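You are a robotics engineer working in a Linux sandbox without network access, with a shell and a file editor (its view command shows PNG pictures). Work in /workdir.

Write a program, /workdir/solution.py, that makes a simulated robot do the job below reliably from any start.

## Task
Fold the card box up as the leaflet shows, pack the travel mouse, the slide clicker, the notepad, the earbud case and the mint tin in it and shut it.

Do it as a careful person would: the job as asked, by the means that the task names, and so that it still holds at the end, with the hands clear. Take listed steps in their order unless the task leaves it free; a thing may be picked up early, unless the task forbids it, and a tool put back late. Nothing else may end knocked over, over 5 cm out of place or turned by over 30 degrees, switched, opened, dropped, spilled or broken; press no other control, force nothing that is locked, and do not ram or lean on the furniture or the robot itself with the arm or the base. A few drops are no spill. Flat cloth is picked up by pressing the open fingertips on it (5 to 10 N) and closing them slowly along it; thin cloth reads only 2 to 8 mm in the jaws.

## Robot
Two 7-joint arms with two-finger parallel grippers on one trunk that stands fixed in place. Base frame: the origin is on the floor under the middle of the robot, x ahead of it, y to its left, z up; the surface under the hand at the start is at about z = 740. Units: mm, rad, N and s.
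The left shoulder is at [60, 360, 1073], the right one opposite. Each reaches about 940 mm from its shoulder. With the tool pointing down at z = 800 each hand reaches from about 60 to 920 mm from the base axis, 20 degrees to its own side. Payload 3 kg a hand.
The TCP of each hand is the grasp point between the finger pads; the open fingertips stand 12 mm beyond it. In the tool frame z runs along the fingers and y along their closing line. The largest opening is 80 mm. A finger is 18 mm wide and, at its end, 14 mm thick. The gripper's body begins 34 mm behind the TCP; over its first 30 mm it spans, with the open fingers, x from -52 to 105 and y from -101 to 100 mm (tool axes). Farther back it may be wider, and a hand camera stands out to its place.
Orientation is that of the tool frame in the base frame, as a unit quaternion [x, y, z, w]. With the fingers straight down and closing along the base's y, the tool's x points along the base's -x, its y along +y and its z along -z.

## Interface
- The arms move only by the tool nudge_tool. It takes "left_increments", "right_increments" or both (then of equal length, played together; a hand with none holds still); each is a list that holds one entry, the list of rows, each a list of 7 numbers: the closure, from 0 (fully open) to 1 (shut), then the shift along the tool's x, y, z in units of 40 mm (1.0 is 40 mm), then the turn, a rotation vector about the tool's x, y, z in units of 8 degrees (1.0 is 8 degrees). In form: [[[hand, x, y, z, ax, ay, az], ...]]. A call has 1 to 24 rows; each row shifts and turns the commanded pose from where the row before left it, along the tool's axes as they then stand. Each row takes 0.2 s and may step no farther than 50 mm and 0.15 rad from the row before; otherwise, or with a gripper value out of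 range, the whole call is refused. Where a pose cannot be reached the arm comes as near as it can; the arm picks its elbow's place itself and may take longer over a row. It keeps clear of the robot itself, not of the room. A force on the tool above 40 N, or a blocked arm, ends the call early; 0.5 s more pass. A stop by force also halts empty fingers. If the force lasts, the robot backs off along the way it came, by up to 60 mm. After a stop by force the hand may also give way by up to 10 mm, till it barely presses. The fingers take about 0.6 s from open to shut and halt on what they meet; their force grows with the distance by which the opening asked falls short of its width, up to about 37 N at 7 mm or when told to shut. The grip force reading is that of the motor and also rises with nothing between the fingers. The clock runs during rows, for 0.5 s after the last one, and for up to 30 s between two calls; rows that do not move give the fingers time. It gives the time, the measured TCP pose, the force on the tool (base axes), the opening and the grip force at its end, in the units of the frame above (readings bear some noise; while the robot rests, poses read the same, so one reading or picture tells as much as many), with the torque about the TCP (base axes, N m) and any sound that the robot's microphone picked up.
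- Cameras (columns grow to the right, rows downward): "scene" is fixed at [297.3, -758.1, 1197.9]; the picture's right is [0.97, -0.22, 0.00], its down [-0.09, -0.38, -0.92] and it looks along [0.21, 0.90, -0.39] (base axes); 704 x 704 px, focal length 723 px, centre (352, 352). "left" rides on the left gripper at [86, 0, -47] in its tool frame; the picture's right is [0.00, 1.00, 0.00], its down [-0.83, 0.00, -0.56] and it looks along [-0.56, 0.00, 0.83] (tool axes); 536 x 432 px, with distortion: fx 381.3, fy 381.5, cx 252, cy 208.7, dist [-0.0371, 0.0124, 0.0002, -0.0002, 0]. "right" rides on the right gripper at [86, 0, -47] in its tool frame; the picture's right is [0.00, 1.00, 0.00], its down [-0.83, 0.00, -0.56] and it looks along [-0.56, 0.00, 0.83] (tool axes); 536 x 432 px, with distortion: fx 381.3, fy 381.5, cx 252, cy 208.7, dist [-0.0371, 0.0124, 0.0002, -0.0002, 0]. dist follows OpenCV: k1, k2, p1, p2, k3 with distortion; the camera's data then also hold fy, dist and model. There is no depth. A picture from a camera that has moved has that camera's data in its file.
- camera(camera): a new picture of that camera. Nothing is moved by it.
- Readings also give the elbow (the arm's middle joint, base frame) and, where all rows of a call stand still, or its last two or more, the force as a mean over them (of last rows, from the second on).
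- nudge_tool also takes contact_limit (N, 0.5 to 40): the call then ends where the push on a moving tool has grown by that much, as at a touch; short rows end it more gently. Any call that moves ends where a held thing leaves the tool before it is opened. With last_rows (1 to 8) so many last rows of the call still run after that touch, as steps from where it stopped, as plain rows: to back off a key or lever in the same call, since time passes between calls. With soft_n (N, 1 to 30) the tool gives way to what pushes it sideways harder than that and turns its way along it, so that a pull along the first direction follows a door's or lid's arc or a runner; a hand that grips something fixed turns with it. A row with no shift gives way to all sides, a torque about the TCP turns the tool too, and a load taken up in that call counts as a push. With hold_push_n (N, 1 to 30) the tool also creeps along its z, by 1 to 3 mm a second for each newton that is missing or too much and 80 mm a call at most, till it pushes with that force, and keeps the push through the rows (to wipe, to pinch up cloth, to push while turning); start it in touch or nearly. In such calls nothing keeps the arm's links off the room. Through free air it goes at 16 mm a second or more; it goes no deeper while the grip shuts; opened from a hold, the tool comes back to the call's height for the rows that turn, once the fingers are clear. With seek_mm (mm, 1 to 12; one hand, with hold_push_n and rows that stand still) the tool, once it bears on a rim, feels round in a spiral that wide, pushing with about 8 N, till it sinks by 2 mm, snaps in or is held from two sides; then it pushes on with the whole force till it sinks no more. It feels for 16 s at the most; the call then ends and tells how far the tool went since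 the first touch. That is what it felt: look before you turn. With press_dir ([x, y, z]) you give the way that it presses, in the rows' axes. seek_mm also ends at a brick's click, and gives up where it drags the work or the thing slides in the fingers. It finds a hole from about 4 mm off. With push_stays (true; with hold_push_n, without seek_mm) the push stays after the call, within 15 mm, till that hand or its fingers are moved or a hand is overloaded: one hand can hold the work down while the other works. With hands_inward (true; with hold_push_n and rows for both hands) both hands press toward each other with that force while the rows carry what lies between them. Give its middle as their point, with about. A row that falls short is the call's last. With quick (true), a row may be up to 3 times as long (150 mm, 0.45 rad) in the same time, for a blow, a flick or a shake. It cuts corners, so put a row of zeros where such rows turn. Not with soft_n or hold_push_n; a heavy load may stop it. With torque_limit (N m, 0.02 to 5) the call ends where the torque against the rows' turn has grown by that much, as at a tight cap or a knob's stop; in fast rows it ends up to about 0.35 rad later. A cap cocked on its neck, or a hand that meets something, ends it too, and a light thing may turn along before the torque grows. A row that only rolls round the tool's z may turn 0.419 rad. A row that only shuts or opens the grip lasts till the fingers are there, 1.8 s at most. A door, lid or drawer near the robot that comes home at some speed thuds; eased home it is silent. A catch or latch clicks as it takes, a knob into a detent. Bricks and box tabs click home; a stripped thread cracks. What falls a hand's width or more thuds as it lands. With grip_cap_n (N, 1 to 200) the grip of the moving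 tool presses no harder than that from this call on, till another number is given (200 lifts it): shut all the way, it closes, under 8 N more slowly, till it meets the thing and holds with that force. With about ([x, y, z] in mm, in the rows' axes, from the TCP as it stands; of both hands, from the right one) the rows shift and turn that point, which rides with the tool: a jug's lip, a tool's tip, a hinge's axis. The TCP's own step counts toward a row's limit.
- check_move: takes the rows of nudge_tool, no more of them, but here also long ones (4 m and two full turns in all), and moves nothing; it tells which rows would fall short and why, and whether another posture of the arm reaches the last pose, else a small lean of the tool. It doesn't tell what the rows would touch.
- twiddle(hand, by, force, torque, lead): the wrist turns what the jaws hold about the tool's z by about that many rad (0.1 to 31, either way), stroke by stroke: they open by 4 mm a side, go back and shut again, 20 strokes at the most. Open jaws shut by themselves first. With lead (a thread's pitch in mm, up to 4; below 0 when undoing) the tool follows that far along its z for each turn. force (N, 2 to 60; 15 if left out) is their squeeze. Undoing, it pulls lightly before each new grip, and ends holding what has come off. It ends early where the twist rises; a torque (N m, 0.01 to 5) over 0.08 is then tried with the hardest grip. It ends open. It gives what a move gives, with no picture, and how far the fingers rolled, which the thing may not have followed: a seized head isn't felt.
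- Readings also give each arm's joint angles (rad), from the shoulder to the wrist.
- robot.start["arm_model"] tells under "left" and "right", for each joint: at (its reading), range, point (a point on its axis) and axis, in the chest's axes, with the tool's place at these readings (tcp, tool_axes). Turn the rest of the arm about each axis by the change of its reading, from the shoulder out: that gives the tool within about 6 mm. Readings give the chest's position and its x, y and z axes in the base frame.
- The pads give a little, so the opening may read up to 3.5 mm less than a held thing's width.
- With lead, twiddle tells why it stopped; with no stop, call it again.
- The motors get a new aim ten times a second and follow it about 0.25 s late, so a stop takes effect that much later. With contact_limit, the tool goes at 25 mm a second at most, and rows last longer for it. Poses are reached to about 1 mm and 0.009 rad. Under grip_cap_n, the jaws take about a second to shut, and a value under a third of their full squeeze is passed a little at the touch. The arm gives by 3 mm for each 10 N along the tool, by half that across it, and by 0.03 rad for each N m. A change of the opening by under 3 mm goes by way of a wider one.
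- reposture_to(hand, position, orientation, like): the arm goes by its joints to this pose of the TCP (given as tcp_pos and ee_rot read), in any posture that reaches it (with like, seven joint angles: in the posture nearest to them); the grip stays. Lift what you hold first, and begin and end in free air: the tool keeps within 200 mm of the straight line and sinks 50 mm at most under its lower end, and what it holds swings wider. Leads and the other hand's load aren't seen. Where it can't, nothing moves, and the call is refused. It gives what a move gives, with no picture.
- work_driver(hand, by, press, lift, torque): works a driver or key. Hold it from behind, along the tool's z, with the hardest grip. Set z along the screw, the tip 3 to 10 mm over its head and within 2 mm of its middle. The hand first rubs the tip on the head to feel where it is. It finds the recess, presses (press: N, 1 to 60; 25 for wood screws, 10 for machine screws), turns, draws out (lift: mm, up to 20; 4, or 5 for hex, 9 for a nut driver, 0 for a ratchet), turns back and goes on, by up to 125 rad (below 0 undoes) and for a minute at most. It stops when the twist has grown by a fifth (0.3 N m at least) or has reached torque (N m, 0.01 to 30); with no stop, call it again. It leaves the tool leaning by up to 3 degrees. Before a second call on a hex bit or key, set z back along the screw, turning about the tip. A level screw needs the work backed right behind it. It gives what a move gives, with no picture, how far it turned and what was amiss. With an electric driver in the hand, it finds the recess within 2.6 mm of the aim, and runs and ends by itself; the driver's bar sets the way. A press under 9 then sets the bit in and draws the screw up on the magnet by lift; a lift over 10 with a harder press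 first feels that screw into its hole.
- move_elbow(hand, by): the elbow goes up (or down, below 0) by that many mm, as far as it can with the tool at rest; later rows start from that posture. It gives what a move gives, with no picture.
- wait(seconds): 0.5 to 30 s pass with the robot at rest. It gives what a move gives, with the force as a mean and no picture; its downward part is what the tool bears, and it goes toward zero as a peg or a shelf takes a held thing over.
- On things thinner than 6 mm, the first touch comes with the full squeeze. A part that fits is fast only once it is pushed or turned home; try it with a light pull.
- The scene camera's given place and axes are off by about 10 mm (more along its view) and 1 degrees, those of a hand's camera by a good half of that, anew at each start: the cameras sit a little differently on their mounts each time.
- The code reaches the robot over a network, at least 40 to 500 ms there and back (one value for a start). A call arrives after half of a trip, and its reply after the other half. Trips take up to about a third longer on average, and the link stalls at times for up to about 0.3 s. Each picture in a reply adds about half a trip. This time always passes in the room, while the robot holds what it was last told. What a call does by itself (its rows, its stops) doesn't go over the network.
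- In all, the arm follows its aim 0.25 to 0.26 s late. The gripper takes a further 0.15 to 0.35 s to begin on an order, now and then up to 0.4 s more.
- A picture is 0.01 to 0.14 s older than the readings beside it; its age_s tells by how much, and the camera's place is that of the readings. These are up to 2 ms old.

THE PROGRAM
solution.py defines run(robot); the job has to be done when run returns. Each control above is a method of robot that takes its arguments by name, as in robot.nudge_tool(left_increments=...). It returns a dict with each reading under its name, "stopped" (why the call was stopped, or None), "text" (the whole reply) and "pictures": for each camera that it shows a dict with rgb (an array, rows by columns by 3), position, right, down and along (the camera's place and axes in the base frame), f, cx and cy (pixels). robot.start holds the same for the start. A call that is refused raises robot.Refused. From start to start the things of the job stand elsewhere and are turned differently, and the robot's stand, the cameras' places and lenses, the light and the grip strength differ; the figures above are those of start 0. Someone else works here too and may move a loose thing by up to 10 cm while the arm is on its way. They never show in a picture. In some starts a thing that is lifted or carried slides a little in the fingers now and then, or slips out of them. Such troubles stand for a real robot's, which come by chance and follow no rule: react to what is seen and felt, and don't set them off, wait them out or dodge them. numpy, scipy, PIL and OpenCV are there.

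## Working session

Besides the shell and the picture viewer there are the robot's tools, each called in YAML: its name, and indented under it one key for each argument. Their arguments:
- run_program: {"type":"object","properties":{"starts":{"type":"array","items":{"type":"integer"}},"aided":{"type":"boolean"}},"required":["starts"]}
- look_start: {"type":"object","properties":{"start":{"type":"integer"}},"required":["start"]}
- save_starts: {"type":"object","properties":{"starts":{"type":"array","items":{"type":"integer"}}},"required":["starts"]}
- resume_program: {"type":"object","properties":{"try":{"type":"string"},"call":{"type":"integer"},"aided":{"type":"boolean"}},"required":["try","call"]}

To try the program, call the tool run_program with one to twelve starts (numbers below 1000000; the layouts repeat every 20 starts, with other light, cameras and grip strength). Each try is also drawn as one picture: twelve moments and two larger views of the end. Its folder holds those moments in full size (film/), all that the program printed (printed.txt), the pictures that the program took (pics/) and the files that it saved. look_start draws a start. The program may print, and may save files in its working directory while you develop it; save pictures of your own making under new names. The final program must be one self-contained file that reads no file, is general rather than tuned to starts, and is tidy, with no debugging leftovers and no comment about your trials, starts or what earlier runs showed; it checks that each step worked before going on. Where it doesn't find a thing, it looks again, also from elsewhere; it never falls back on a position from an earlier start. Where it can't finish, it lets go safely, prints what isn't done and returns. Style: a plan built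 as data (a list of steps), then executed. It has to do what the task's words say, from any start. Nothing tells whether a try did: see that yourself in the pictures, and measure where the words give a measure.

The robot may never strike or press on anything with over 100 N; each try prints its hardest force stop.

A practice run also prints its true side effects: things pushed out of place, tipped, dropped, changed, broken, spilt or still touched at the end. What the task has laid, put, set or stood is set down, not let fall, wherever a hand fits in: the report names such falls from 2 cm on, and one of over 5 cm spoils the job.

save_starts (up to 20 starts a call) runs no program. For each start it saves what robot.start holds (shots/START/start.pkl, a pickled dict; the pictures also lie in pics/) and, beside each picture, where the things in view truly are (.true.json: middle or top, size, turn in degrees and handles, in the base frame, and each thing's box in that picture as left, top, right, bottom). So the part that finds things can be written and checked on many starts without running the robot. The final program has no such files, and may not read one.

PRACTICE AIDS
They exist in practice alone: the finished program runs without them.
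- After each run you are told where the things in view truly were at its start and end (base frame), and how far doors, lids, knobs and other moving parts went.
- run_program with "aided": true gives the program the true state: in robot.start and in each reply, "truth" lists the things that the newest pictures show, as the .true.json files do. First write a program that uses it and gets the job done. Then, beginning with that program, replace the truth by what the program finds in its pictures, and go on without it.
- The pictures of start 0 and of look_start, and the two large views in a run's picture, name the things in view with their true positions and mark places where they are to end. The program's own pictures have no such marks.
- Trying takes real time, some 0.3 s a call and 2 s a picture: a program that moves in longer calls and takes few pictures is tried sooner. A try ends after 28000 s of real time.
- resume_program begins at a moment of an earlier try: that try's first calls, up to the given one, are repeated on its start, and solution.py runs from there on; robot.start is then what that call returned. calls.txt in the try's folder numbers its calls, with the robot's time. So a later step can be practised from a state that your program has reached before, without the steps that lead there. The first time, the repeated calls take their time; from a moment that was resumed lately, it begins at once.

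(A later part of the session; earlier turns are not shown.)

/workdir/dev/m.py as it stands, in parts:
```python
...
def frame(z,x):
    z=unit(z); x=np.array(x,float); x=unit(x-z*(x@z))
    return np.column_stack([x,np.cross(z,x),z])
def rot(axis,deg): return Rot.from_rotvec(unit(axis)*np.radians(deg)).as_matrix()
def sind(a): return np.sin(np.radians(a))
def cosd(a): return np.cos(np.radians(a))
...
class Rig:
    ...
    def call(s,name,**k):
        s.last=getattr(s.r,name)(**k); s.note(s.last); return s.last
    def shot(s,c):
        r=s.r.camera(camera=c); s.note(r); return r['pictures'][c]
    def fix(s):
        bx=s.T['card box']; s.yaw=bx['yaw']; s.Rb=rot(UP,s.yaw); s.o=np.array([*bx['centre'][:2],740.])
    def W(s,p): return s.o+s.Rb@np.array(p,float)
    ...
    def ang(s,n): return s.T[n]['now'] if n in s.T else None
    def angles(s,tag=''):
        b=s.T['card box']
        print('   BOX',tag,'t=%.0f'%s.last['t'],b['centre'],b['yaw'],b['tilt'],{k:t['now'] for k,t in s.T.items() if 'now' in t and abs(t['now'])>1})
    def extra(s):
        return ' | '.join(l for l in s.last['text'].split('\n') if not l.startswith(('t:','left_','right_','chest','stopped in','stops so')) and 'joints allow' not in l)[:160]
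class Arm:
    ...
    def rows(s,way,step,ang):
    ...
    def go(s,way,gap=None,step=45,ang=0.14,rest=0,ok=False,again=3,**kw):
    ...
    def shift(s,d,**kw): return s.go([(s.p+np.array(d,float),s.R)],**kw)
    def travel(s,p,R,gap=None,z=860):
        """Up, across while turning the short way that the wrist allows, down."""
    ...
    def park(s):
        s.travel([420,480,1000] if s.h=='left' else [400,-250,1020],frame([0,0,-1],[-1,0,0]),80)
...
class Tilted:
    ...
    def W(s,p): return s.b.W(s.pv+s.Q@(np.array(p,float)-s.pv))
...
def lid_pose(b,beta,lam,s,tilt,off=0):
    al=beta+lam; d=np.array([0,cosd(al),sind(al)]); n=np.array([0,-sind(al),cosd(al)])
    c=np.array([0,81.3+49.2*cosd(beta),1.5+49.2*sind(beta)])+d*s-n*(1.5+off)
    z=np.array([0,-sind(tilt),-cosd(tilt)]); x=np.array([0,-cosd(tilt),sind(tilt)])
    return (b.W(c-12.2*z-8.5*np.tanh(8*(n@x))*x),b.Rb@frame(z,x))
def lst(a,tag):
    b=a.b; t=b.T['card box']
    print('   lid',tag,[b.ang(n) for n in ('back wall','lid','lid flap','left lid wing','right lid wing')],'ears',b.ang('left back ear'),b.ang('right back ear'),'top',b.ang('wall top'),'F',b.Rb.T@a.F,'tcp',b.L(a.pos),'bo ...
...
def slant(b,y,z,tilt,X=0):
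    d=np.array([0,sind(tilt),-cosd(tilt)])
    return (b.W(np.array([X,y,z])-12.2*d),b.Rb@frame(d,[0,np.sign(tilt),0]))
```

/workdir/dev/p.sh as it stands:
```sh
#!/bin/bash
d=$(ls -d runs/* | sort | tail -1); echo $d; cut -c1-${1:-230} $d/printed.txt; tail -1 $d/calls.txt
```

```bash
cd /workdir; dev/p.sh 330
```

```text
runs/047_start10
   lid press [37.0, -1.0, 50.1, 95.6, None] ears 84.3 83.8 top 77.4 F [ 0.4  0.4 -0.1] tcp [ -0.7 -78.2  19.7] box [0. 0. 1.] -1.0 0 
   lid press [37.0, -1.0, 50.1, 95.6, None] ears 84.3 83.8 top 77.4 F [0.8 0.4 3. ] tcp [ -0.7 -78.2  19.2] box [0. 0. 1.] -1.0 0 
   lid press [37.0, -1.0, 50.1, 95.6, None] ears 84.3 83.8 top 77.4 F [-3.  -0.3  8.4] tcp [ -0.4 -78.   19.3] box [1. 0. 1.] -1.0 0 
   lid press [37.0, -1.0, 50.1, 95.6, None] ears 84.3 83.8 top 77.5 F [-4.4 -1.4 14. ] tcp [  0.  -77.   18.8] box [1. 0. 1.] -1.0 0 
   lid press [37.0, -1.0, 50.1, 95.6, None] ears 84.3 83.8 top 79.1 F [-5.6 -0.1 19.5] tcp [  0.1 -76.7  18.6] box [1. 0. 1.] -1.0 0 
   lid free [37.0, -1.0, 50.1, 95.6, None] ears 84.3 84.1 top 79.2 F [ 0.3 -0.3 -0.1] tcp [  0.2 -79.9  88.1] box [0. 0. 1.] -1.0 0 
   lid stop [37.0, -1.0, 50.1, 95.6, None] ears 84.3 84.1 top 79.1 F [ 0.5 -0.4 -0.7] tcp [  0.3 -97.1  42.1] box [-0.  2.  1.] -1.0 0 
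[0.4 0.6 0.1 2.1 1.7 0.8 0.5]
   lid up [90.5, 8.4, 50.1, 95.6, None] ears 84.3 90.0 top 79.0 F [0.1 0.6 0.6] tcp [ -0.2  83.7 148.7] box [-0.  2.  1.] -1.0 0 
   lid 20 [90.5, 19.1, 50.0, 95.6, None] ears 90.0 90.1 top 78.7 F [0.8 1.5 1.6] tcp [  0.8  68.1 139.2] box [-0.  2.  1.] -1.0 0 
   lid 30 [90.5, 30.3, 49.9, 95.6, None] ears 90.0 90.0 top 78.2 F [0.2 0.4 2.3] tcp [  1.2  57.  122.8] box [-0.  2.  1.] -1.0 0 
   lid 40 [90.5, 39.8, 49.8, 95.6, None] ears 90.0 90.0 top 78.0 F [-0.3  0.5  2.5] tcp [  1.3  47.4 113.8] box [-1.  2.  1.] -1.0 0 
   lid 50 [90.5, 49.6, 49.8, 95.6, None] ears 90.1 90.1 top 77.9 F [0.4 2.3 0.4] tcp [ -0.1  34.1 109.8] box [-1.  1.  1.] -1.0 0 
   lid 60 [90.5, 59.4, 49.8, 95.6, None] ears 90.1 90.1 top 77.9 F [0.8 2.  0.5] tcp [ -0.2  25.7 101.5] box [-1. -0.  1.] -1.0 0 
   lid 66 [90.5, 65.1, 49.8, 95.6, None] ears 90.1 90.1 top 77.9 F [1.3 1.4 1.6] tcp [-0.8 22.3 95.4] box [-1.  1.  1.] -1.0 0 
   lid R off [90.5, 65.3, 49.8, 95.6, None] ears 90.1 90.0 top 77.9 F [ 0.3 -0.7  1. ] tcp [-1.1 22.1 95.2] box [-1. -0.  1.] -1.0 0 
   lid tuck [90.2, 64.9, 57.7, 95.6, None] ears 90.1 89.8 top 77.9 F [ 0.2 -2.2 -0.3] tcp [   0.1 -103.6   99.5] box [-1. -0.  1.] -1.0 0 
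     L [-0.9  1.9  3. ]
   lid tuck [90.2, 65.1, 70.1, 95.6, None] ears 90.1 89.7 top 77.9 F [ 0.2 -2.2 -0.5] tcp [ -0.1 -93.7  98.1] box [-1. -0.  1.] -1.0 0 
     L [-0.2  2.2  3.1]
   lid tuck [90.2, 65.1, 77.2, 95.6, None] ears 90.1 89.8 top 77.8 F [ 0.2 -2.4 -0.2] tcp [  0.1 -87.1  98.3] box [-1. -0.  1.] -1.0 0 
     L [0.3 1.9 2.7]
   lid tuck [89.2, 65.7, 83.4, 95.6, None] ears 90.1 89.5 top 77.8 F [-0.6 -5.3  0.2] tcp [  0.5 -82.9  98.8] box [-1.  1.  1.] -1.0 0 
     L [-0.4  4.6  3.6]
375 653.4 s camera
```

```bash
cd /workdir; cat >> dev/m.py <<'EOF'
def both(b,wl,wr,rest=1):
    L,R=b.arm['left'],b.arm['right']; rl,rr=L.rows(wl,50,1),R.rows(wr,50,1)
    z=lambda a:[[1-a.gap_aim/80,0,0,0,0,0,0]]*rest
    r=b.call('nudge_tool',left_increments=[rl+z(L)],right_increments=[rr+z(R)])
    L.p,L.R=wl[-1][:2]; R.p,R.R=wr[-1][:2]
    if r['stopped'] or b.extra(): print('  !!',r['stopped'],b.extra())
EOF
cat > dev/e.py <<'EOF'
def run(robot):
    b=Rig(robot); L,R=b.arm['left'],b.arm['right']
    try:
        b.shot('scene'); b.fix(); edge=405
        def pair(al,beta,f,r):
            h=np.array([81.3+49.2*cosd(beta)+152.5*cosd(al),1.5+49.2*sind(beta)+152.5*sind(al)])
            d=al+f; c=h+r*np.array([cosd(d),sind(d)])+1.5*np.array([sind(d),-cosd(d)])-8.5*np.array([cosd(55),sind(55)])
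            print(al,'R tip',c)
            return lid_pose(b,beta,al-beta,70,50),slant(b,c[0],c[1],55)
        for k in ((155,89,80,30),(155,88,95,30),(159,87,97,27),(163,87,97,23),(166,87,97,18),(168,87,97,13)):
            l,r=pair(*k); both(b,[l],[r],3); lst(L,k); print('     R',R.F,b.L(R.pos))
        b.shot('scene'); R.shift([0,-30,0],step=8,rest=2); lst(L,'R off'); R.shift([0,-50,30]); b.shot('scene')
        for al in (172,176,180,182):
            L.go([lid_pose(b,89,al-89,70,50)],step=5,rest=3,ok=True); lst(L,al)
        b.call('wait',seconds=3); lst(L,'held')
        L.shift(UP*8,step=4,rest=3); lst(L,'off'); L.shift(UP*25,step=10,rest=3); lst(L,'off'); L.shift(UP*100,step=20,rest=3); lst(L,'free'); b.call('wait',seconds=20); b.shot('scene'); lst(L,'later')
    except Stop: b.angles('STOP')
EOF
cat dev/m.py dev/e.py > solution.py
```

```text
(no output)
```

resume_program:
  try: "047_start10"
  call: 372
  aided: true

```text
start 10: the program ran to its end; ended at 701 s after 21 calls; force stops 0; side effects: desk box flap is still touched; picture: runs/048_start10/film.png
truly, at the start (base frame, mm): card box middle [549.0, 168.0, 741.0], turned 8.0 degrees; travel mouse middle [509.0, -123.0, 754.0], turned 71.0 degrees; card box inside top [548.0, 170.0, 743.0], turned 8.0 degrees; slide clicker middle [582.0, -250.0, 749.0], turned 136.0 degrees; notepad middle [680.0, -200.0, 750.0], turned -14.0 degrees; earbud case middle [647.0, -71.0, 751.0], turned 41.0 degrees; mint tin middle [770.0, -204.0, 749.0], turned 34.0 degrees; blue bag roll middle [505.0, -375.0, 822.0], turned -90.0 degrees; black bag roll middle [600.0, -375.0, 822.0], turned -90.0 degrees; green bag roll middle [695.0, -375.0, 822.0], turned -90.0 degrees; rod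 middle [600.0, -463.0, 760.0], turned -90.0 degrees; card box right side middle [668.0, 185.0, 741.0], turned to 0.0 degrees (shut 90.0, open 0.0); card box back wall middle [533.0, 273.0, 741.0], turned to -0.0 degrees (shut 90.0, open 0.0); card box front wall middle [564.0, 63.0, 741.0], turned to -0.0 degrees (shut 90.0, open 0.0); card box right back ear middle [653.0, 290.0, 741.0], turned to 0.0 degrees (shut 90.0, open 0.0); card box right front ear middle [684.0, 79.0, 741.0], turned to -0.0 degrees (shut 90.0, open 0.0)
truly, at the end (base frame, mm): card box middle [537.0, 99.0, 741.0], turned -1.0 degrees; travel mouse middle [491.0, 139.0, 757.0], turned 89.0 degrees; card box inside top [537.0, 100.0, 743.0], turned -1.0 degrees; slide clicker middle [503.0, 71.0, 752.0], turned 90.0 degrees; notepad middle [593.0, 79.0, 753.0], turned -90.0 degrees; earbud case middle [580.0, 146.0, 754.0], turned 89.0 degrees; mint tin middle [581.0, 85.0, 772.0], turned 0.0 degrees; card box lid flap middle [537.0, 102.0, 922.0], turned to 38.7 degrees (shut 90.0, open 0.0); card box lid middle [538.0, 161.0, 851.0], turned to 58.0 degrees (shut 90.0, open 0.0); card box wall top middle [536.0, 20.0, 791.0], turned to 77.8 degrees (shut 90.0, open 0.0); card box front wall middle [536.0, 17.0, 766.0], turned to 89.6 degrees (shut 90.0, open 0.0); card box inner wall middle [536.0, 24.0, 768.0], turned to 101.2 degrees (shut 90.0, open 0.0); card box left lid wing middle [446.0, 145.0, 843.0], turned to 88.6 degrees (shut 90.0, open 0.0); card box back wall middle [539.0, 191.0, 764.0], turned to 63.8 degrees (shut 90.0, open 0.0); card box right back ear middle [608.0, 177.0, 766.0], turned to 87.5 degrees (shut 90.0, open 0.0); card box left back ear middle [469.0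, 179.0, 766.0], turned to 87.5 degrees (shut 90.0, open 0.0)
truly, parts that move: card box right side turns from 90 (shut) to 0 (open) degrees: 0 at the start, 0 to 89 on the way, 89 at the end; card box back wall turns from 90 (shut) to 0 (open) degrees: -0 at the start, -0 to 90.5 on the way, 63.8 at the end; card box front wall turns from 90 (shut) to 0 (open) degrees: -0 at the start, -0 to 90.5 on the way, 89.6 at the end; card box right back ear turns from 90 (shut) to 0 (open) degrees: 0 at the start, 0 to 90.7 on the way, 87.5 at the end; card box right front ear turns from 90 (shut) to 0 (open) degrees: -0 at the start, -0 to -0 on the way, -0 at the end; card box lid flap turns from 90 (shut) to 0 (open) degrees: 50.1 at the start, 19.5 to 80.4 on the way, 38.7 at the end; card box wall top turns from 90 (shut) to 0 (open) degrees: 77.4 at the start, 77.4 to 79.2 on the way, 77.8 at the end; card box inner wall turns from 90 (shut) to 0 (open) degrees: 101.5 at the start, 99.8 to 101.5 on the way, 101.2 at the end
-0.  1.  1.] -1.0 0 
     R [ 1.1 -1.3  0.8] [ -0.2 -89.8  92. ]
155 R tip [-71.7  80.5]
   lid (155, 88, 95, 30) [85.0, 72.5, 77.4, 95.6, None] ears 89.7 89.2 top 77.8 F [0.2 1.7 0.9] tcp [ 0.2 24.1 95.2] box [-0.1  4.   1. ] -1.0 0 
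     R [ 0.1 -2.5  0.3] [  0.1 -82.8  88.3]
159 R tip [-71.4  72.5]
   lid (159, 87, 97, 27) [85.4, 75.0, 80.4, 95.4, None] ears 89.7 89.2 top 77.8 F [0.6 1.7 3. ] tcp [ 0.  22.9 91.7] box [-0.1  5.   1. ] -1.0 0 
     R [-0.3 -3.4 -0.5] [  0.1 -82.6  79.9]
163 R tip [-72.3  65.9]
   lid (163, 87, 97, 23) [85.9, 78.0, 79.0, 95.3, None] ears 89.7 89.2 top 77.8 F [-0.2  2.4  3.9] tcp [ 0.2 21.4 87.3] box [-0.1  5.   1. ] -1.0 0 
     R [ 0.2 -3.8 -1.1] [ -0.5 -84.1  73. ]
166 R tip [-72.7  62.9]
   lid (166, 87, 97, 18) [86.1, 79.2, 77.3, 95.3, None] ears 89.7 89.3 top 77.8 F [-1.8  4.3  7. ] tcp [ 0.1 20.7 85.8] box [-0.1  5.   1. ] -1.0 0 
     R [-1.5 -4.4  3.9] [ -0.5 -83.9  71.5]
168 R tip [-72.8  62.6]
   lid (168, 87, 97, 13) [86.1, 79.2, 77.1, 95.3, None] ears 89.7 89.3 top 77.8 F [-4.1  5.8 13.5] tcp [ 0.2 20.6 85.6] box [-0.1  5.   1. ] -1.0 0 
     R [-1.1 -4.3  3.4] [ -0.4 -84.1  71.4]
   lid R off [87.6, 81.6, 50.8, 95.3, None] ears 89.4 89.4 top 77.8 F [-0.6  0.1  1.2] tcp [ 0.5 18.4 80.9] box [-0.1  5.   1. ] -1.0 0 
   lid 172 [89.8, 83.3, 50.8, 92.9, None] ears 89.8 90.2 top 77.8 F [0.4 0.6 1.2] tcp [ 0.2 15.7 75.9] box [-0.1  5.   1. ] -1.0 0 
   lid 176 [89.9, 85.3, 45.7, 89.8, None] ears 89.9 90.3 top 77.8 F [-0.1 -0.6  3.5] tcp [ 0.3 15.1 72.8] box [-0.1  5.   1. ] -1.0 0 
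   lid 180 [89.9, 86.9, 30.1, 88.8, None] ears 89.9 90.3 top 77.8 F [-1.9 -1.  10.1] tcp [ 0.3 15.1 70.4] box [-0.1  5.   1. ] -1.0 0 
   lid 182 [90.2, 87.3, 22.6, 88.6, None] ears 90.1 90.5 top 77.8 F [-3.2  0.2 14.3] tcp [ 0.3 14.9 69.6] box [-0.1  5.   1. ] -1.0 0 
   lid held [90.4, 87.3, 19.5, 88.6, None] ears 90.1 90.7 top 77.8 F [-2.5 -0.1 13.7] tcp [ 0.4 14.7 69.3] box [-0.1  5.   1. ] -1.0 0 
   lid off [89.4, 86.6, 35.8, 88.6, None] ears 90.1 89.5 top 77.8 F [0.1 0.  0.8] tcp [ 0.3 15.  71.8] box [-0.1  5.   1. ] -1.0 0 
   lid off [85.2, 73.9, 36.0, 88.6, None] ears 90.1 89.2 top 77.8 F [-0.   0.5  0.8] tcp [ 0.5 15.1 96.8] box [-0.1  5.   1. ] -1.0 0 
   lid free [63.8, 57.9, 38.5, 88.6, None] ears 87.5 87.5 top 77.8 F [-0.1 -0.3  0.4] tcp [  0.1  16.5 197. ] box [-0.1  5.   1. ] -1.0 0 
   lid later [63.8, 58.0, 38.7, 88.6, None] ears 87.5 87.5 top 77.8 F [-0.  -0.   0.2] tcp [  0.1  16.5 196.9] box [-0.1  5.   1. ] -1.0 0
```

```bash
cd /workdir; dev/p.sh 330
```

```text
runs/048_start10
155 R tip [-79.4  84.5]
   lid (155, 89, 80, 30) [89.3, 67.3, 75.8, 95.6, None] ears 89.7 89.5 top 77.8 F [-0.2  0.5  0.3] tcp [-0.1 22.3 94.8] box [-0.  1.  1.] -1.0 0 
     R [ 1.1 -1.3  0.8] [ -0.2 -89.8  92. ]
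155 R tip [-71.7  80.5]
   lid (155, 88, 95, 30) [85.0, 72.5, 77.4, 95.6, None] ears 89.7 89.2 top 77.8 F [0.2 1.7 0.9] tcp [ 0.2 24.1 95.2] box [-0.1  4.   1. ] -1.0 0 
     R [ 0.1 -2.5  0.3] [  0.1 -82.8  88.3]
159 R tip [-71.4  72.5]
   lid (159, 87, 97, 27) [85.4, 75.0, 80.4, 95.4, None] ears 89.7 89.2 top 77.8 F [0.6 1.7 3. ] tcp [ 0.  22.9 91.7] box [-0.1  5.   1. ] -1.0 0 
     R [-0.3 -3.4 -0.5] [  0.1 -82.6  79.9]
163 R tip [-72.3  65.9]
   lid (163, 87, 97, 23) [85.9, 78.0, 79.0, 95.3, None] ears 89.7 89.2 top 77.8 F [-0.2  2.4  3.9] tcp [ 0.2 21.4 87.3] box [-0.1  5.   1. ] -1.0 0 
     R [ 0.2 -3.8 -1.1] [ -0.5 -84.1  73. ]
166 R tip [-72.7  62.9]
   lid (166, 87, 97, 18) [86.1, 79.2, 77.3, 95.3, None] ears 89.7 89.3 top 77.8 F [-1.8  4.3  7. ] tcp [ 0.1 20.7 85.8] box [-0.1  5.   1. ] -1.0 0 
     R [-1.5 -4.4  3.9] [ -0.5 -83.9  71.5]
168 R tip [-72.8  62.6]
   lid (168, 87, 97, 13) [86.1, 79.2, 77.1, 95.3, None] ears 89.7 89.3 top 77.8 F [-4.1  5.8 13.5] tcp [ 0.2 20.6 85.6] box [-0.1  5.   1. ] -1.0 0 
     R [-1.1 -4.3  3.4] [ -0.4 -84.1  71.4]
   lid R off [87.6, 81.6, 50.8, 95.3, None] ears 89.4 89.4 top 77.8 F [-0.6  0.1  1.2] tcp [ 0.5 18.4 80.9] box [-0.1  5.   1. ] -1.0 0 
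   lid 172 [89.8, 83.3, 50.8, 92.9, None] ears 89.8 90.2 top 77.8 F [0.4 0.6 1.2] tcp [ 0.2 15.7 75.9] box [-0.1  5.   1. ] -1.0 0 
   lid 176 [89.9, 85.3, 45.7, 89.8, None] ears 89.9 90.3 top 77.8 F [-0.1 -0.6  3.5] tcp [ 0.3 15.1 72.8] box [-0.1  5.   1. ] -1.0 0 
   lid 180 [89.9, 86.9, 30.1, 88.8, None] ears 89.9 90.3 top 77.8 F [-1.9 -1.  10.1] tcp [ 0.3 15.1 70.4] box [-0.1  5.   1. ] -1.0 0 
   lid 182 [90.2, 87.3, 22.6, 88.6, None] ears 90.1 90.5 top 77.8 F [-3.2  0.2 14.3] tcp [ 0.3 14.9 69.6] box [-0.1  5.   1. ] -1.0 0 
   lid held [90.4, 87.3, 19.5, 88.6, None] ears 90.1 90.7 top 77.8 F [-2.5 -0.1 13.7] tcp [ 0.4 14.7 69.3] box [-0.1  5.   1. ] -1.0 0 
   lid off [89.4, 86.6, 35.8, 88.6, None] ears 90.1 89.5 top 77.8 F [0.1 0.  0.8] tcp [ 0.3 15.  71.8] box [-0.1  5.   1. ] -1.0 0 
   lid off [85.2, 73.9, 36.0, 88.6, None] ears 90.1 89.2 top 77.8 F [-0.   0.5  0.8] tcp [ 0.5 15.1 96.8] box [-0.1  5.   1. ] -1.0 0 
   lid free [63.8, 57.9, 38.5, 88.6, None] ears 87.5 87.5 top 77.8 F [-0.1 -0.3  0.4] tcp [  0.1  16.5 197. ] box [-0.1  5.   1. ] -1.0 0 
   lid later [63.8, 58.0, 38.7, 88.6, None] ears 87.5 87.5 top 77.8 F [-0.  -0.   0.2] tcp [  0.1  16.5 196.9] box [-0.1  5.   1. ] -1.0 0 
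393 700.5 s camera
```

```bash
cd /workdir; sed -n 358,372p runs/047_start10/calls.txt | tr '\n' ';'; cat >> dev/m.py <<'EOF'
def lid2(b,gam,roll,press,rear=3):
    d=np.array([0,-cosd(gam),sind(gam)]); n=np.array([0,-sind(gam),-cosd(gam)])
    c=np.array([0,81.3,50.7])+d*(rear+47*abs(sind(roll)))-n*13.7-UP*press
    return (b.W(c),b.Rb@frame(n,rot(n,roll)@d))
def tuck(b,gam,f,r):
    h=np.array([81.3-152.5*cosd(gam),50.7+152.5*sind(gam)]); d=180-gam+f
    c=h+r*np.array([cosd(d),sind(d)])+1.5*np.array([sind(d),-cosd(d)])-8.5*np.array([cosd(55),sind(55)])
    return slant(b,c[0],c[1],55)
EOF
cat > dev/e.py <<'EOF'
def run(robot):
    b=Rig(robot); L,R=b.arm['left'],b.arm['right']
    try:
        b.shot('scene'); b.fix(); edge=405; lst(L,'start')
        L.go([lid2(b,45,0,0,65),lid2(b,42,20,0,35),lid2(b,38,40,0,3)],step=10,rest=2); lst(L,'rolled'); print(L.q)
        L.go([lid2(b,30,40,3),lid2(b,24,40,9)],step=4,rest=2); lst(L,'pressed'); b.shot('scene')
        R.go([slant(b,-125,40,55),tuck(b,24,40,33)],step=15); lst(L,'R off'); b.shot('scene')
        for k in ((24,60,30),(22,80,30),(21,100,30),(18,104,26),(15,106,20),(12.5,108,15)):
            both(b,[lid2(b,k[0],40,9)],[tuck(b,*k)],3); lst(L,k); print('     R',R.F,b.L(R.pos))
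        b.shot('scene'); R.shift([0,-30,0],step=8,rest=2); lst(L,'R off'); R.shift([0,-50,30]); b.shot('scene')
        for g in (8,3,0,-3):
            L.go([lid2(b,g,40,9)],step=5,rest=3,ok=True); lst(L,g); print(L.M)
        b.call('wait',seconds=3); lst(L,'held')
        L.shift(UP*14,step=4,rest=3); lst(L,'off'); L.shift(UP*25,step=10,rest=3); lst(L,'off'); L.shift(UP*100,step=20,rest=3); lst(L,'free'); b.call('wait',seconds=30); b.shot('scene'); b.shot('left'); lst(L,'later')
    except Stop: b.angles('STOP')
EOF
cat dev/m.py dev/e.py > solution.py
```

```text
358 627.9 s nudge_tool;359 629.6 s nudge_tool;360 629.8 s camera;361 634.6 s nudge_tool;362 636.1 s nudge_tool;363 637.7 s nudge_tool;364 639.0 s nudge_tool;365 640.4 s nudge_tool;366 641.7 s nudge_tool;367 643.1 s nudge_tool;368 643.3 s camera;369 645.5 s nudge_tool;370 645.7 s camera;371 648.4 s nudge_tool;372 650.1 s nudge_tool;
```

resume_program:
  try: "047_start10"
  call: 364
  aided: true

```text
start 10: the program ran to its end; ended at 708 s after 27 calls; force stops 0; side effects: none; picture: runs/049_start10/film.png
truly, at the start (base frame, mm): card box middle [549.0, 168.0, 741.0], turned 8.0 degrees; travel mouse middle [509.0, -123.0, 754.0], turned 71.0 degrees; card box inside top [548.0, 170.0, 743.0], turned 8.0 degrees; slide clicker middle [582.0, -250.0, 749.0], turned 136.0 degrees; notepad middle [680.0, -200.0, 750.0], turned -14.0 degrees; earbud case middle [647.0, -71.0, 751.0], turned 41.0 degrees; mint tin middle [770.0, -204.0, 749.0], turned 34.0 degrees; blue bag roll middle [505.0, -375.0, 822.0], turned -90.0 degrees; black bag roll middle [600.0, -375.0, 822.0], turned -90.0 degrees; green bag roll middle [695.0, -375.0, 822.0], turned -90.0 degrees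; rod middle [600.0, -463.0, 760.0], turned -90.0 degrees; card box right side middle [668.0, 185.0, 741.0], turned to 0.0 degrees (shut 90.0, open 0.0); card box back wall middle [533.0, 273.0, 741.0], turned to -0.0 degrees (shut 90.0, open 0.0); card box front wall middle [564.0, 63.0, 741.0], turned to -0.0 degrees (shut 90.0, open 0.0); card box right back ear middle [653.0, 290.0, 741.0], turned to 0.0 degrees (shut 90.0, open 0.0); card box right front ear middle [684.0, 79.0, 741.0], turned to -0.0 degrees (shut 90.0, open 0.0)
truly, at the end (base frame, mm): card box middle [533.0, 95.0, 741.0], turned -1.0 degrees; card box inside top [533.0, 96.0, 743.0], turned -1.0 degrees; card box wall top middle [532.0, 16.0, 791.0], turned to 78.8 degrees (shut 90.0, open 0.0); card box front wall middle [532.0, 13.0, 766.0], turned to 89.6 degrees (shut 90.0, open 0.0); card box inner wall middle [532.0, 19.0, 768.0], turned to 101.5 degrees (shut 90.0, open 0.0); card box lid flap middle [532.0, 23.0, 764.0], turned to 86.2 degrees (shut 90.0, open 0.0); card box lid middle [533.0, 100.0, 787.0], turned to 92.5 degrees (shut 90.0, open 0.0); card box back wall middle [535.0, 176.0, 766.0], turned to 90.0 degrees (shut 90.0, open 0.0); card box left back ear middle [466.0, 174.0, 766.0], turned to 89.6 degrees (shut 90.0, open 0.0); card box right lid wing middle [626.0, 96.0, 768.0], turned to 87.9 degrees (shut 90.0, open 0.0); card box left lid wing middle [441.0, 99.0, 768.0], turned to 88.7 degrees (shut 90.0, open 0.0); card box right side middle [630.0, 93.0, 766.0], turned to 89.5 degrees (shut 90.0, open 0.0); card box left side middle [437.0, 96.0, 766.0], turned to 89.5 degrees (shut 90.0, open 0.0); blue bag roll middle [505.0, -375.0, 822.0], turned -90.0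 degrees; black bag roll middle [600.0, -375.0, 822.0], turned -90.0 degrees; green bag roll middle [695.0, -375.0, 822.0], turned -90.0 degrees
truly, parts that move: card box right side turns from 90 (shut) to 0 (open) degrees: 0 at the start, 0 to 89.5 on the way, 89.5 at the end; card box back wall turns from 90 (shut) to 0 (open) degrees: -0 at the start, -0 to 90.5 on the way, 90 at the end; card box front wall turns from 90 (shut) to 0 (open) degrees: -0 at the start, -0 to 90.5 on the way, 89.6 at the end; card box right back ear turns from 90 (shut) to 0 (open) degrees: 0 at the start, 0 to 90.1 on the way, 89.6 at the end; card box right front ear turns from 90 (shut) to 0 (open) degrees: -0 at the start, -0 to -0 on the way, -0 at the end; card box lid flap turns from 90 (shut) to 0 (open) degrees: 50.1 at the start, 49.8 to 100.7 on the way, 86.2 at the end; card box wall top turns from 90 (shut) to 0 (open) degrees: 77.4 at the start, 77.4 to 79.2 on the way, 78.8 at the end; card box inner wall turns from 90 (shut) to 0 (open) degrees: 101.5 at the start, 99.8 to 101.5 on the way, 101.5 at the end
one] ears 90.0 90.0 top 77.5 F [ 0.   0.4 19.2] tcp [-0.6 55.9 75. ] box [-4.  -1.1  1. ] -1.0 0 
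     R [ 0.4 -0.6  0.1] [ -0.8 -97.8  97.8]
   lid (22, 80, 30) [90.0, 70.8, 74.3, 95.6, None] ears 90.0 89.6 top 77.5 F [-1.5  2.2 19.6] tcp [-0.4 55.6 74.2] box [-4.  -1.1  1. ] -1.0 0 
     R [-0.6 -2.6  0.4] [ -0.6 -92.1  84. ]
   lid (21, 100, 30) [88.7, 73.6, 92.8, 95.6, None] ears 90.0 89.5 top 77.5 F [-1.   4.4 20. ] tcp [-0.5 55.9 73.7] box [-4.  -1.1  1. ] -1.0 0 
     R [ 1.1 -4.5  1.2] [ -0.6 -85.4  76.7]
   lid (18, 104, 26) [88.8, 74.9, 99.6, 95.6, None] ears 90.0 89.5 top 77.5 F [-1.3  5.9 19.7] tcp [-0.4 54.9 72.6] box [-4.  -1.1  1. ] -1.0 0 
     R [-0.4 -5.  -0.5] [ -0.3 -83.9  72.3]
   lid (15, 106, 20) [89.6, 75.5, 99.5, 95.6, None] ears 90.0 89.6 top 77.5 F [-0.9  4.8 19.8] tcp [-0.1 53.6 71.8] box [-4.  -1.1  1. ] -1.0 0 
     R [-1.1 -5.5 -2.5] [ -0.2 -84.9  69.8]
   lid (12.5, 108, 15) [90.0, 76.9, 100.7, 95.6, None] ears 90.0 89.6 top 77.5 F [-2.8  5.2 21.9] tcp [-0.1 52.5 70.9] box [-4.  -1.1  1. ] -1.0 0 
     R [-0.7 -5.3 -4. ] [  0.2 -85.2  67.4]
   lid R off [90.5, 78.2, 96.8, 95.6, None] ears 90.0 90.0 top 77.5 F [ 0.8  2.1 19.9] tcp [ 0.2 51.5 70.2] box [-4.  -1.1  1. ] -1.0 0 
   lid 8 [90.5, 83.2, 95.2, 93.0, None] ears 90.0 90.0 top 77.5 F [ 1.9  1.9 19.3] tcp [ 0.  49.9 67.5] box [-4.  -1.1  1. ] -1.0 0 
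[0.5 0.5 0. ]
   lid 3 [90.5, 88.2, 91.9, 88.9, None] ears 90.0 90.0 top 77.5 F [ 0.6  3.3 18.6] tcp [-0.  48.5 64.7] box [-4.  -1.1  1. ] -1.0 0 
[0.5 0.5 0. ]
   lid 0 [90.5, 91.0, 89.3, 88.7, None] ears 90.0 90.0 top 77.5 F [ 1.8  2.7 19.4] tcp [-0.1 47.4 63. ] box [-4.  -1.1  1. ] -1.0 0 
[0.5 0.4 0. ]
   lid -3 [90.5, 92.0, 89.3, 88.7, None] ears 90.0 90.0 top 78.8 F [-0.1  4.3 21.5] tcp [-0.4 46.9 62.5] box [-4.  -1.1  1. ] -1.0 0 
[ 0.   0.1 -0. ]
   lid held [90.5, 92.0, 89.3, 88.7, None] ears 90.0 90.0 top 78.8 F [ 0.2  3.9 21.8] tcp [-0.5 46.6 62.5] box [-4.  -1.1  1. ] -1.0 0 
   lid off [90.0, 92.5, 86.2, 88.7, None] ears 90.0 89.6 top 78.8 F [-0.3  0.1  0.2] tcp [-1.7 46.9 67.5] box [-5.  -1.1  1. ] -1.0 0 
   lid off [90.0, 92.5, 86.2, 88.7, None] ears 90.0 89.6 top 78.8 F [-0.1  0.  -0.1] tcp [-1.8 47.1 92.7] box [-5.  -1.1  1. ] -1.0 0 
   lid free [90.0, 92.5, 86.2, 88.7, None] ears 90.0 89.6 top 78.8 F [ 0.  -0.1  0.3] tcp [ -0.7  47.1 193.5] box [-5.  -1.1  1. ] -1.0 0 
   lid later [90.0, 92.5, 86.2, 88.7, 87.9] ears 89.6 89.6 top 78.8 F [ 0. -0. -0.] tcp [ -0.8  47.1 193.5] box [-5.  -1.1  1. ] -1.0 0
```

```bash
cd /workdir; dev/p.sh 330
```

```text
runs/049_start10
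   lid start [90.5, 39.7, 49.8, 95.6, None] ears 90.0 90.0 top 78.0 F [-0.4  0.2  2.3] tcp [  1.3  45.4 113.7] box [0. 0. 1.] -1.0 0 
   lid rolled [90.5, 51.3, 49.8, 95.6, None] ears 90.0 90.0 top 77.6 F [1.9 0.8 2.2] tcp [-0.2 62.9 82.3] box [-4.  -0.1  1. ] -1.0 0 
[ 0.6  0.4 -0.3  2.3  1.3  0.8  0. ]
   lid pressed [90.5, 67.4, 49.8, 95.6, None] ears 90.0 90.0 top 77.5 F [-0.5  0.6 19.3] tcp [-0.6 56.  75.1] box [-4.  -1.1  1. ] -1.0 0 
   lid R off [90.5, 67.5, 49.8, 95.6, None] ears 90.0 90.0 top 77.5 F [-0.3  0.5 19.9] tcp [-0.6 55.9 75. ] box [-4.  -1.1  1. ] -1.0 0 
   lid (24, 60, 30) [90.5, 67.7, 61.6, 95.6, None] ears 90.0 90.0 top 77.5 F [ 0.   0.4 19.2] tcp [-0.6 55.9 75. ] box [-4.  -1.1  1. ] -1.0 0 
     R [ 0.4 -0.6  0.1] [ -0.8 -97.8  97.8]
   lid (22, 80, 30) [90.0, 70.8, 74.3, 95.6, None] ears 90.0 89.6 top 77.5 F [-1.5  2.2 19.6] tcp [-0.4 55.6 74.2] box [-4.  -1.1  1. ] -1.0 0 
     R [-0.6 -2.6  0.4] [ -0.6 -92.1  84. ]
   lid (21, 100, 30) [88.7, 73.6, 92.8, 95.6, None] ears 90.0 89.5 top 77.5 F [-1.   4.4 20. ] tcp [-0.5 55.9 73.7] box [-4.  -1.1  1. ] -1.0 0 
     R [ 1.1 -4.5  1.2] [ -0.6 -85.4  76.7]
   lid (18, 104, 26) [88.8, 74.9, 99.6, 95.6, None] ears 90.0 89.5 top 77.5 F [-1.3  5.9 19.7] tcp [-0.4 54.9 72.6] box [-4.  -1.1  1. ] -1.0 0 
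     R [-0.4 -5.  -0.5] [ -0.3 -83.9  72.3]
   lid (15, 106, 20) [89.6, 75.5, 99.5, 95.6, None] ears 90.0 89.6 top 77.5 F [-0.9  4.8 19.8] tcp [-0.1 53.6 71.8] box [-4.  -1.1  1. ] -1.0 0 
     R [-1.1 -5.5 -2.5] [ -0.2 -84.9  69.8]
   lid (12.5, 108, 15) [90.0, 76.9, 100.7, 95.6, None] ears 90.0 89.6 top 77.5 F [-2.8  5.2 21.9] tcp [-0.1 52.5 70.9] box [-4.  -1.1  1. ] -1.0 0 
     R [-0.7 -5.3 -4. ] [  0.2 -85.2  67.4]
   lid R off [90.5, 78.2, 96.8, 95.6, None] ears 90.0 90.0 top 77.5 F [ 0.8  2.1 19.9] tcp [ 0.2 51.5 70.2] box [-4.  -1.1  1. ] -1.0 0 
   lid 8 [90.5, 83.2, 95.2, 93.0, None] ears 90.0 90.0 top 77.5 F [ 1.9  1.9 19.3] tcp [ 0.  49.9 67.5] box [-4.  -1.1  1. ] -1.0 0 
[0.5 0.5 0. ]
   lid 3 [90.5, 88.2, 91.9, 88.9, None] ears 90.0 90.0 top 77.5 F [ 0.6  3.3 18.6] tcp [-0.  48.5 64.7] box [-4.  -1.1  1. ] -1.0 0 
[0.5 0.5 0. ]
   lid 0 [90.5, 91.0, 89.3, 88.7, None] ears 90.0 90.0 top 77.5 F [ 1.8  2.7 19.4] tcp [-0.1 47.4 63. ] box [-4.  -1.1  1. ] -1.0 0 
[0.5 0.4 0. ]
   lid -3 [90.5, 92.0, 89.3, 88.7, None] ears 90.0 90.0 top 78.8 F [-0.1  4.3 21.5] tcp [-0.4 46.9 62.5] box [-4.  -1.1  1. ] -1.0 0 
[ 0.   0.1 -0. ]
   lid held [90.5, 92.0, 89.3, 88.7, None] ears 90.0 90.0 top 78.8 F [ 0.2  3.9 21.8] tcp [-0.5 46.6 62.5] box [-4.  -1.1  1. ] -1.0 0 
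   lid off [90.0, 92.5, 86.2, 88.7, None] ears 90.0 89.6 top 78.8 F [-0.3  0.1  0.2] tcp [-1.7 46.9 67.5] box [-5.  -1.1  1. ] -1.0 0 
   lid off [90.0, 92.5, 86.2, 88.7, None] ears 90.0 89.6 top 78.8 F [-0.1  0.  -0.1] tcp [-1.8 47.1 92.7] box [-5.  -1.1  1. ] -1.0 0 
   lid free [90.0, 92.5, 86.2, 88.7, None] ears 90.0 89.6 top 78.8 F [ 0.  -0.1  0.3] tcp [ -0.7  47.1 193.5] box [-5.  -1.1  1. ] -1.0 0 
   lid later [90.0, 92.5, 86.2, 88.7, 87.9] ears 89.6 89.6 top 78.8 F [ 0. -0. -0.] tcp [ -0.8  47.1 193.5] box [-5.  -1.1  1. ] -1.0 0 
391 707.9 s camera
```

```bash
cd /workdir; cut -c1-250 runs/034_start10/printed.txt | tail -12; cat > dev/e.py <<'EOF'
def run(robot):
    b=Rig(robot); L,R=b.arm['left'],b.arm['right']
    try:
        b.shot('scene'); b.fix(); L.park(); R.shift(UP*60)
        P=lambda z:(b.W([0,-78.5,z+12.2]),b.Rb@frame([0,0,-1],[0,1,0]))
        R.travel(*P(70),80); b.shot('right'); R.go([P(54)],step=8)
        for z in (50,47,44,42,40,38,36,34):
            R.go([P(z)],step=2,rest=2,ok=True); lst(R,'press'); print(b.ang('inner wall'))
            if R.F[2]>34: break
        R.shift(UP*40); b.shot('scene'); lst(R,'free'); b.call('wait',seconds=30); lst(R,'later'); print(b.ang('inner wall'))
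    except Stop: b.angles('STOP')
EOF
cat dev/m.py dev/e.py > solution.py
```

```text
right_ft_force: [-5.6, -3.7, 35.3]
right_mean force: [-5.16, -3.4, 34.68]
right_wrist_torque: [0.16, -0.01, 0.01]
right_finger_gap: 36.0
right_grip_force: 0.0
right_joint angles: [0.429, 0.74, 0.295, 1.916, -0.396, 0.524, 0.997]
right_elbow: [293.6, -225.4, 1251.4]
right joints allow a turn about the tool's z of: [1.92, -5.061]
chest position: [-0.7, -0.2, 1072.9]
chest axes: [[1.0, 0.0, 0.0007], [0.0, 1.0, 0.0002], [-0.0007, -0.0002, 1.0]]
heard: click, click
   front free [89.4, 87.1, 92.0] ears None None sides 89.2 89.2 back -0.3 F [0.5 0.1 0.7] gap 36.0 tcp [  1.6 -81.8  72.4] box [0. 0. 2.] 0.0 0 
```

resume_program:
  try: "049_start10"
  call: 391
  aided: true

```text
start 10: the program ran to its end; ended at 760 s after 17 calls; force stops 0; side effects: none; picture: runs/050_start10/film.png
truly, at the start (base frame, mm): card box middle [549.0, 168.0, 741.0], turned 8.0 degrees; travel mouse middle [509.0, -123.0, 754.0], turned 71.0 degrees; card box inside top [548.0, 170.0, 743.0], turned 8.0 degrees; slide clicker middle [582.0, -250.0, 749.0], turned 136.0 degrees; notepad middle [680.0, -200.0, 750.0], turned -14.0 degrees; earbud case middle [647.0, -71.0, 751.0], turned 41.0 degrees; mint tin middle [770.0, -204.0, 749.0], turned 34.0 degrees; blue bag roll middle [505.0, -375.0, 822.0], turned -90.0 degrees; black bag roll middle [600.0, -375.0, 822.0], turned -90.0 degrees; green bag roll middle [695.0, -375.0, 822.0], turned -90.0 degrees; rod middle [600.0, -463.0, 760.0], turned -90.0 degrees; card box right side middle [668.0, 185.0, 741.0], turned to 0.0 degrees (shut 90.0, open 0.0); card box back wall middle [533.0, 273.0, 741.0], turned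 to -0.0 degrees (shut 90.0, open 0.0); card box front wall middle [564.0, 63.0, 741.0], turned to -0.0 degrees (shut 90.0, open 0.0); card box right back ear middle [653.0, 290.0, 741.0], turned to 0.0 degrees (shut 90.0, open 0.0); card box right front ear middle [684.0, 79.0, 741.0], turned to -0.0 degrees (shut 90.0, open 0.0)
truly, at the end (base frame, mm): card box middle [534.0, 95.0, 741.0], turned -1.0 degrees; card box inside top [534.0, 97.0, 743.0], turned -1.0 degrees; card box wall top middle [533.0, 17.0, 791.0], turned to 89.8 degrees (shut 90.0, open 0.0); card box inner wall middle [533.0, 20.0, 766.0], turned to 90.7 degrees (shut 90.0, open 0.0); card box front wall middle [532.0, 13.0, 766.0], turned to 89.5 degrees (shut 90.0, open 0.0); card box lid flap middle [533.0, 24.0, 764.0], turned to 85.1 degrees (shut 90.0, open 0.0); card box lid middle [534.0, 101.0, 787.0], turned to 93.3 degrees (shut 90.0, open 0.0); card box right lid wing middle [627.0, 97.0, 768.0], turned to 87.8 degrees (shut 90.0, open 0.0); card box left lid wing middle [442.0, 100.0, 768.0], turned to 88.7 degrees (shut 90.0, open 0.0); card box right side middle [631.0, 93.0, 766.0], turned to 89.5 degrees (shut 90.0, open 0.0); card box left side middle [437.0, 97.0, 766.0], turned to 89.5 degrees (shut 90.0, open 0.0); card box back wall middle [535.0, 177.0, 766.0], turned to 89.0 degrees (shut 90.0, open 0.0); card box left back ear middle [466.0, 175.0, 766.0], turned to 89.5 degrees (shut 90.0, open 0.0); box leaflet middle [876.0, 134.0, 873.0], turned -86.0 degrees; blue bag roll middle [505.0, -375.0, 822.0], turned -90.0 degrees; black bag roll middle [600.0, -375.0, 822.0], turned -90.0 degrees
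truly, parts that move: card box right side turns from 90 (shut) to 0 (open) degrees: 0 at the start, 0 to 89.5 on the way, 89.5 at the end; card box back wall turns from 90 (shut) to 0 (open) degrees: -0 at the start, -0 to 90.5 on the way, 89 at the end; card box front wall turns from 90 (shut) to 0 (open) degrees: -0 at the start, -0 to 90.6 on the way, 89.5 at the end; card box right back ear turns from 90 (shut) to 0 (open) degrees: 0 at the start, 0 to 90 on the way, 89.6 at the end; card box right front ear turns from 90 (shut) to 0 (open) degrees: -0 at the start, -0 to -0 on the way, -0 at the end; card box lid turns from 90 (shut) to 0 (open) degrees: 39.8 at the start, 39.7 to 93.3 on the way, 93.3 at the end; card box wall top turns from 90 (shut) to 0 (open) degrees: 78 at the start, 77.5 to 89.8 on the way, 89.8 at the end; card box inner wall turns from 90 (shut) to 0 (open) degrees: 101 at the start, 90.7 to 101.5 on the way, 90.7 at the end
   lid press [89.9, 92.6, 86.1, 88.7, 87.9] ears 89.6 89.6 top 78.8 F [-2.1 -1.6  5.9] tcp [  0.7 -78.   65.4] box [0. 0. 1.] -1.0 0 
101.5
   lid press [89.7, 92.7, 85.9, 88.7, 87.9] ears 89.6 89.6 top 78.8 F [-3.3 -2.5 10.3] tcp [  0.8 -77.5  65.2] box [0. 0. 1.] -1.0 0 
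101.5
   lid press [89.6, 92.9, 85.7, 88.7, 87.9] ears 89.6 89.6 top 80.1 F [-5.8 -4.7 17.6] tcp [  0.7 -77.5  64.9] box [0. 0. 1.] -1.0 0 
100.2
   lid press [89.5, 93.0, 85.6, 88.7, 87.9] ears 89.6 89.6 top 85.3 F [-6.8 -5.5 21.5] tcp [  0.7 -77.3  64.5] box [1. 0. 1.] -1.0 0 
95.2
   lid press [89.4, 93.1, 85.4, 88.7, 87.9] ears 89.5 89.6 top 86.4 F [-7.2 -4.1 25.6] tcp [  1.  -77.2  64.3] box [1. 0. 1.] -1.0 0 
94.1
   lid press [89.3, 93.2, 85.3, 88.7, 87.9] ears 89.5 89.6 top 87.1 F [-7.  -5.8 27.9] tcp [  1.  -77.1  64.3] box [1. 0. 1.] -1.0 0 
93.4
   lid press [89.2, 93.3, 85.3, 88.7, 87.9] ears 89.5 89.6 top 88.4 F [-8.  -6.8 32.3] tcp [  1.1 -77.   64.1] box [1. 0. 1.] -1.0 0 
92.1
   lid press [89.1, 93.3, 85.2, 88.7, 87.9] ears 89.5 89.6 top 89.6 F [-9.5 -8.  37. ] tcp [  1.2 -76.9  64. ] box [1. 0. 1.] -1.0 0 
90.8
   lid free [89.0, 93.3, 85.1, 88.7, 87.8] ears 89.5 89.6 top 89.8 F [-0.1  0.8  0.9] tcp [  1.5 -78.6  85.9] box [1. 0. 1.] -1.0 0 
   lid later [89.0, 93.3, 85.1, 88.7, 87.8] ears 89.5 89.6 top 89.8 F [ 0.   0.  -0.1] tcp [  1.5 -78.8  86.4] box [1. 0. 1.] -1.0 0 
90.7
```

```bash
cd /workdir; dev/p.sh 330
```

```text
runs/050_start10
   lid press [89.9, 92.6, 86.1, 88.7, 87.9] ears 89.6 89.6 top 78.8 F [-2.1 -1.6  5.9] tcp [  0.7 -78.   65.4] box [0. 0. 1.] -1.0 0 
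101.5
   lid press [89.7, 92.7, 85.9, 88.7, 87.9] ears 89.6 89.6 top 78.8 F [-3.3 -2.5 10.3] tcp [  0.8 -77.5  65.2] box [0. 0. 1.] -1.0 0 
101.5
   lid press [89.6, 92.9, 85.7, 88.7, 87.9] ears 89.6 89.6 top 80.1 F [-5.8 -4.7 17.6] tcp [  0.7 -77.5  64.9] box [0. 0. 1.] -1.0 0 
100.2
   lid press [89.5, 93.0, 85.6, 88.7, 87.9] ears 89.6 89.6 top 85.3 F [-6.8 -5.5 21.5] tcp [  0.7 -77.3  64.5] box [1. 0. 1.] -1.0 0 
95.2
   lid press [89.4, 93.1, 85.4, 88.7, 87.9] ears 89.5 89.6 top 86.4 F [-7.2 -4.1 25.6] tcp [  1.  -77.2  64.3] box [1. 0. 1.] -1.0 0 
94.1
   lid press [89.3, 93.2, 85.3, 88.7, 87.9] ears 89.5 89.6 top 87.1 F [-7.  -5.8 27.9] tcp [  1.  -77.1  64.3] box [1. 0. 1.] -1.0 0 
93.4
   lid press [89.2, 93.3, 85.3, 88.7, 87.9] ears 89.5 89.6 top 88.4 F [-8.  -6.8 32.3] tcp [  1.1 -77.   64.1] box [1. 0. 1.] -1.0 0 
92.1
   lid press [89.1, 93.3, 85.2, 88.7, 87.9] ears 89.5 89.6 top 89.6 F [-9.5 -8.  37. ] tcp [  1.2 -76.9  64. ] box [1. 0. 1.] -1.0 0 
90.8
   lid free [89.0, 93.3, 85.1, 88.7, 87.8] ears 89.5 89.6 top 89.8 F [-0.1  0.8  0.9] tcp [  1.5 -78.6  85.9] box [1. 0. 1.] -1.0 0 
   lid later [89.0, 93.3, 85.1, 88.7, 87.8] ears 89.5 89.6 top 89.8 F [ 0.   0.  -0.1] tcp [  1.5 -78.8  86.4] box [1. 0. 1.] -1.0 0 
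90.7
408 760.4 s wait
```

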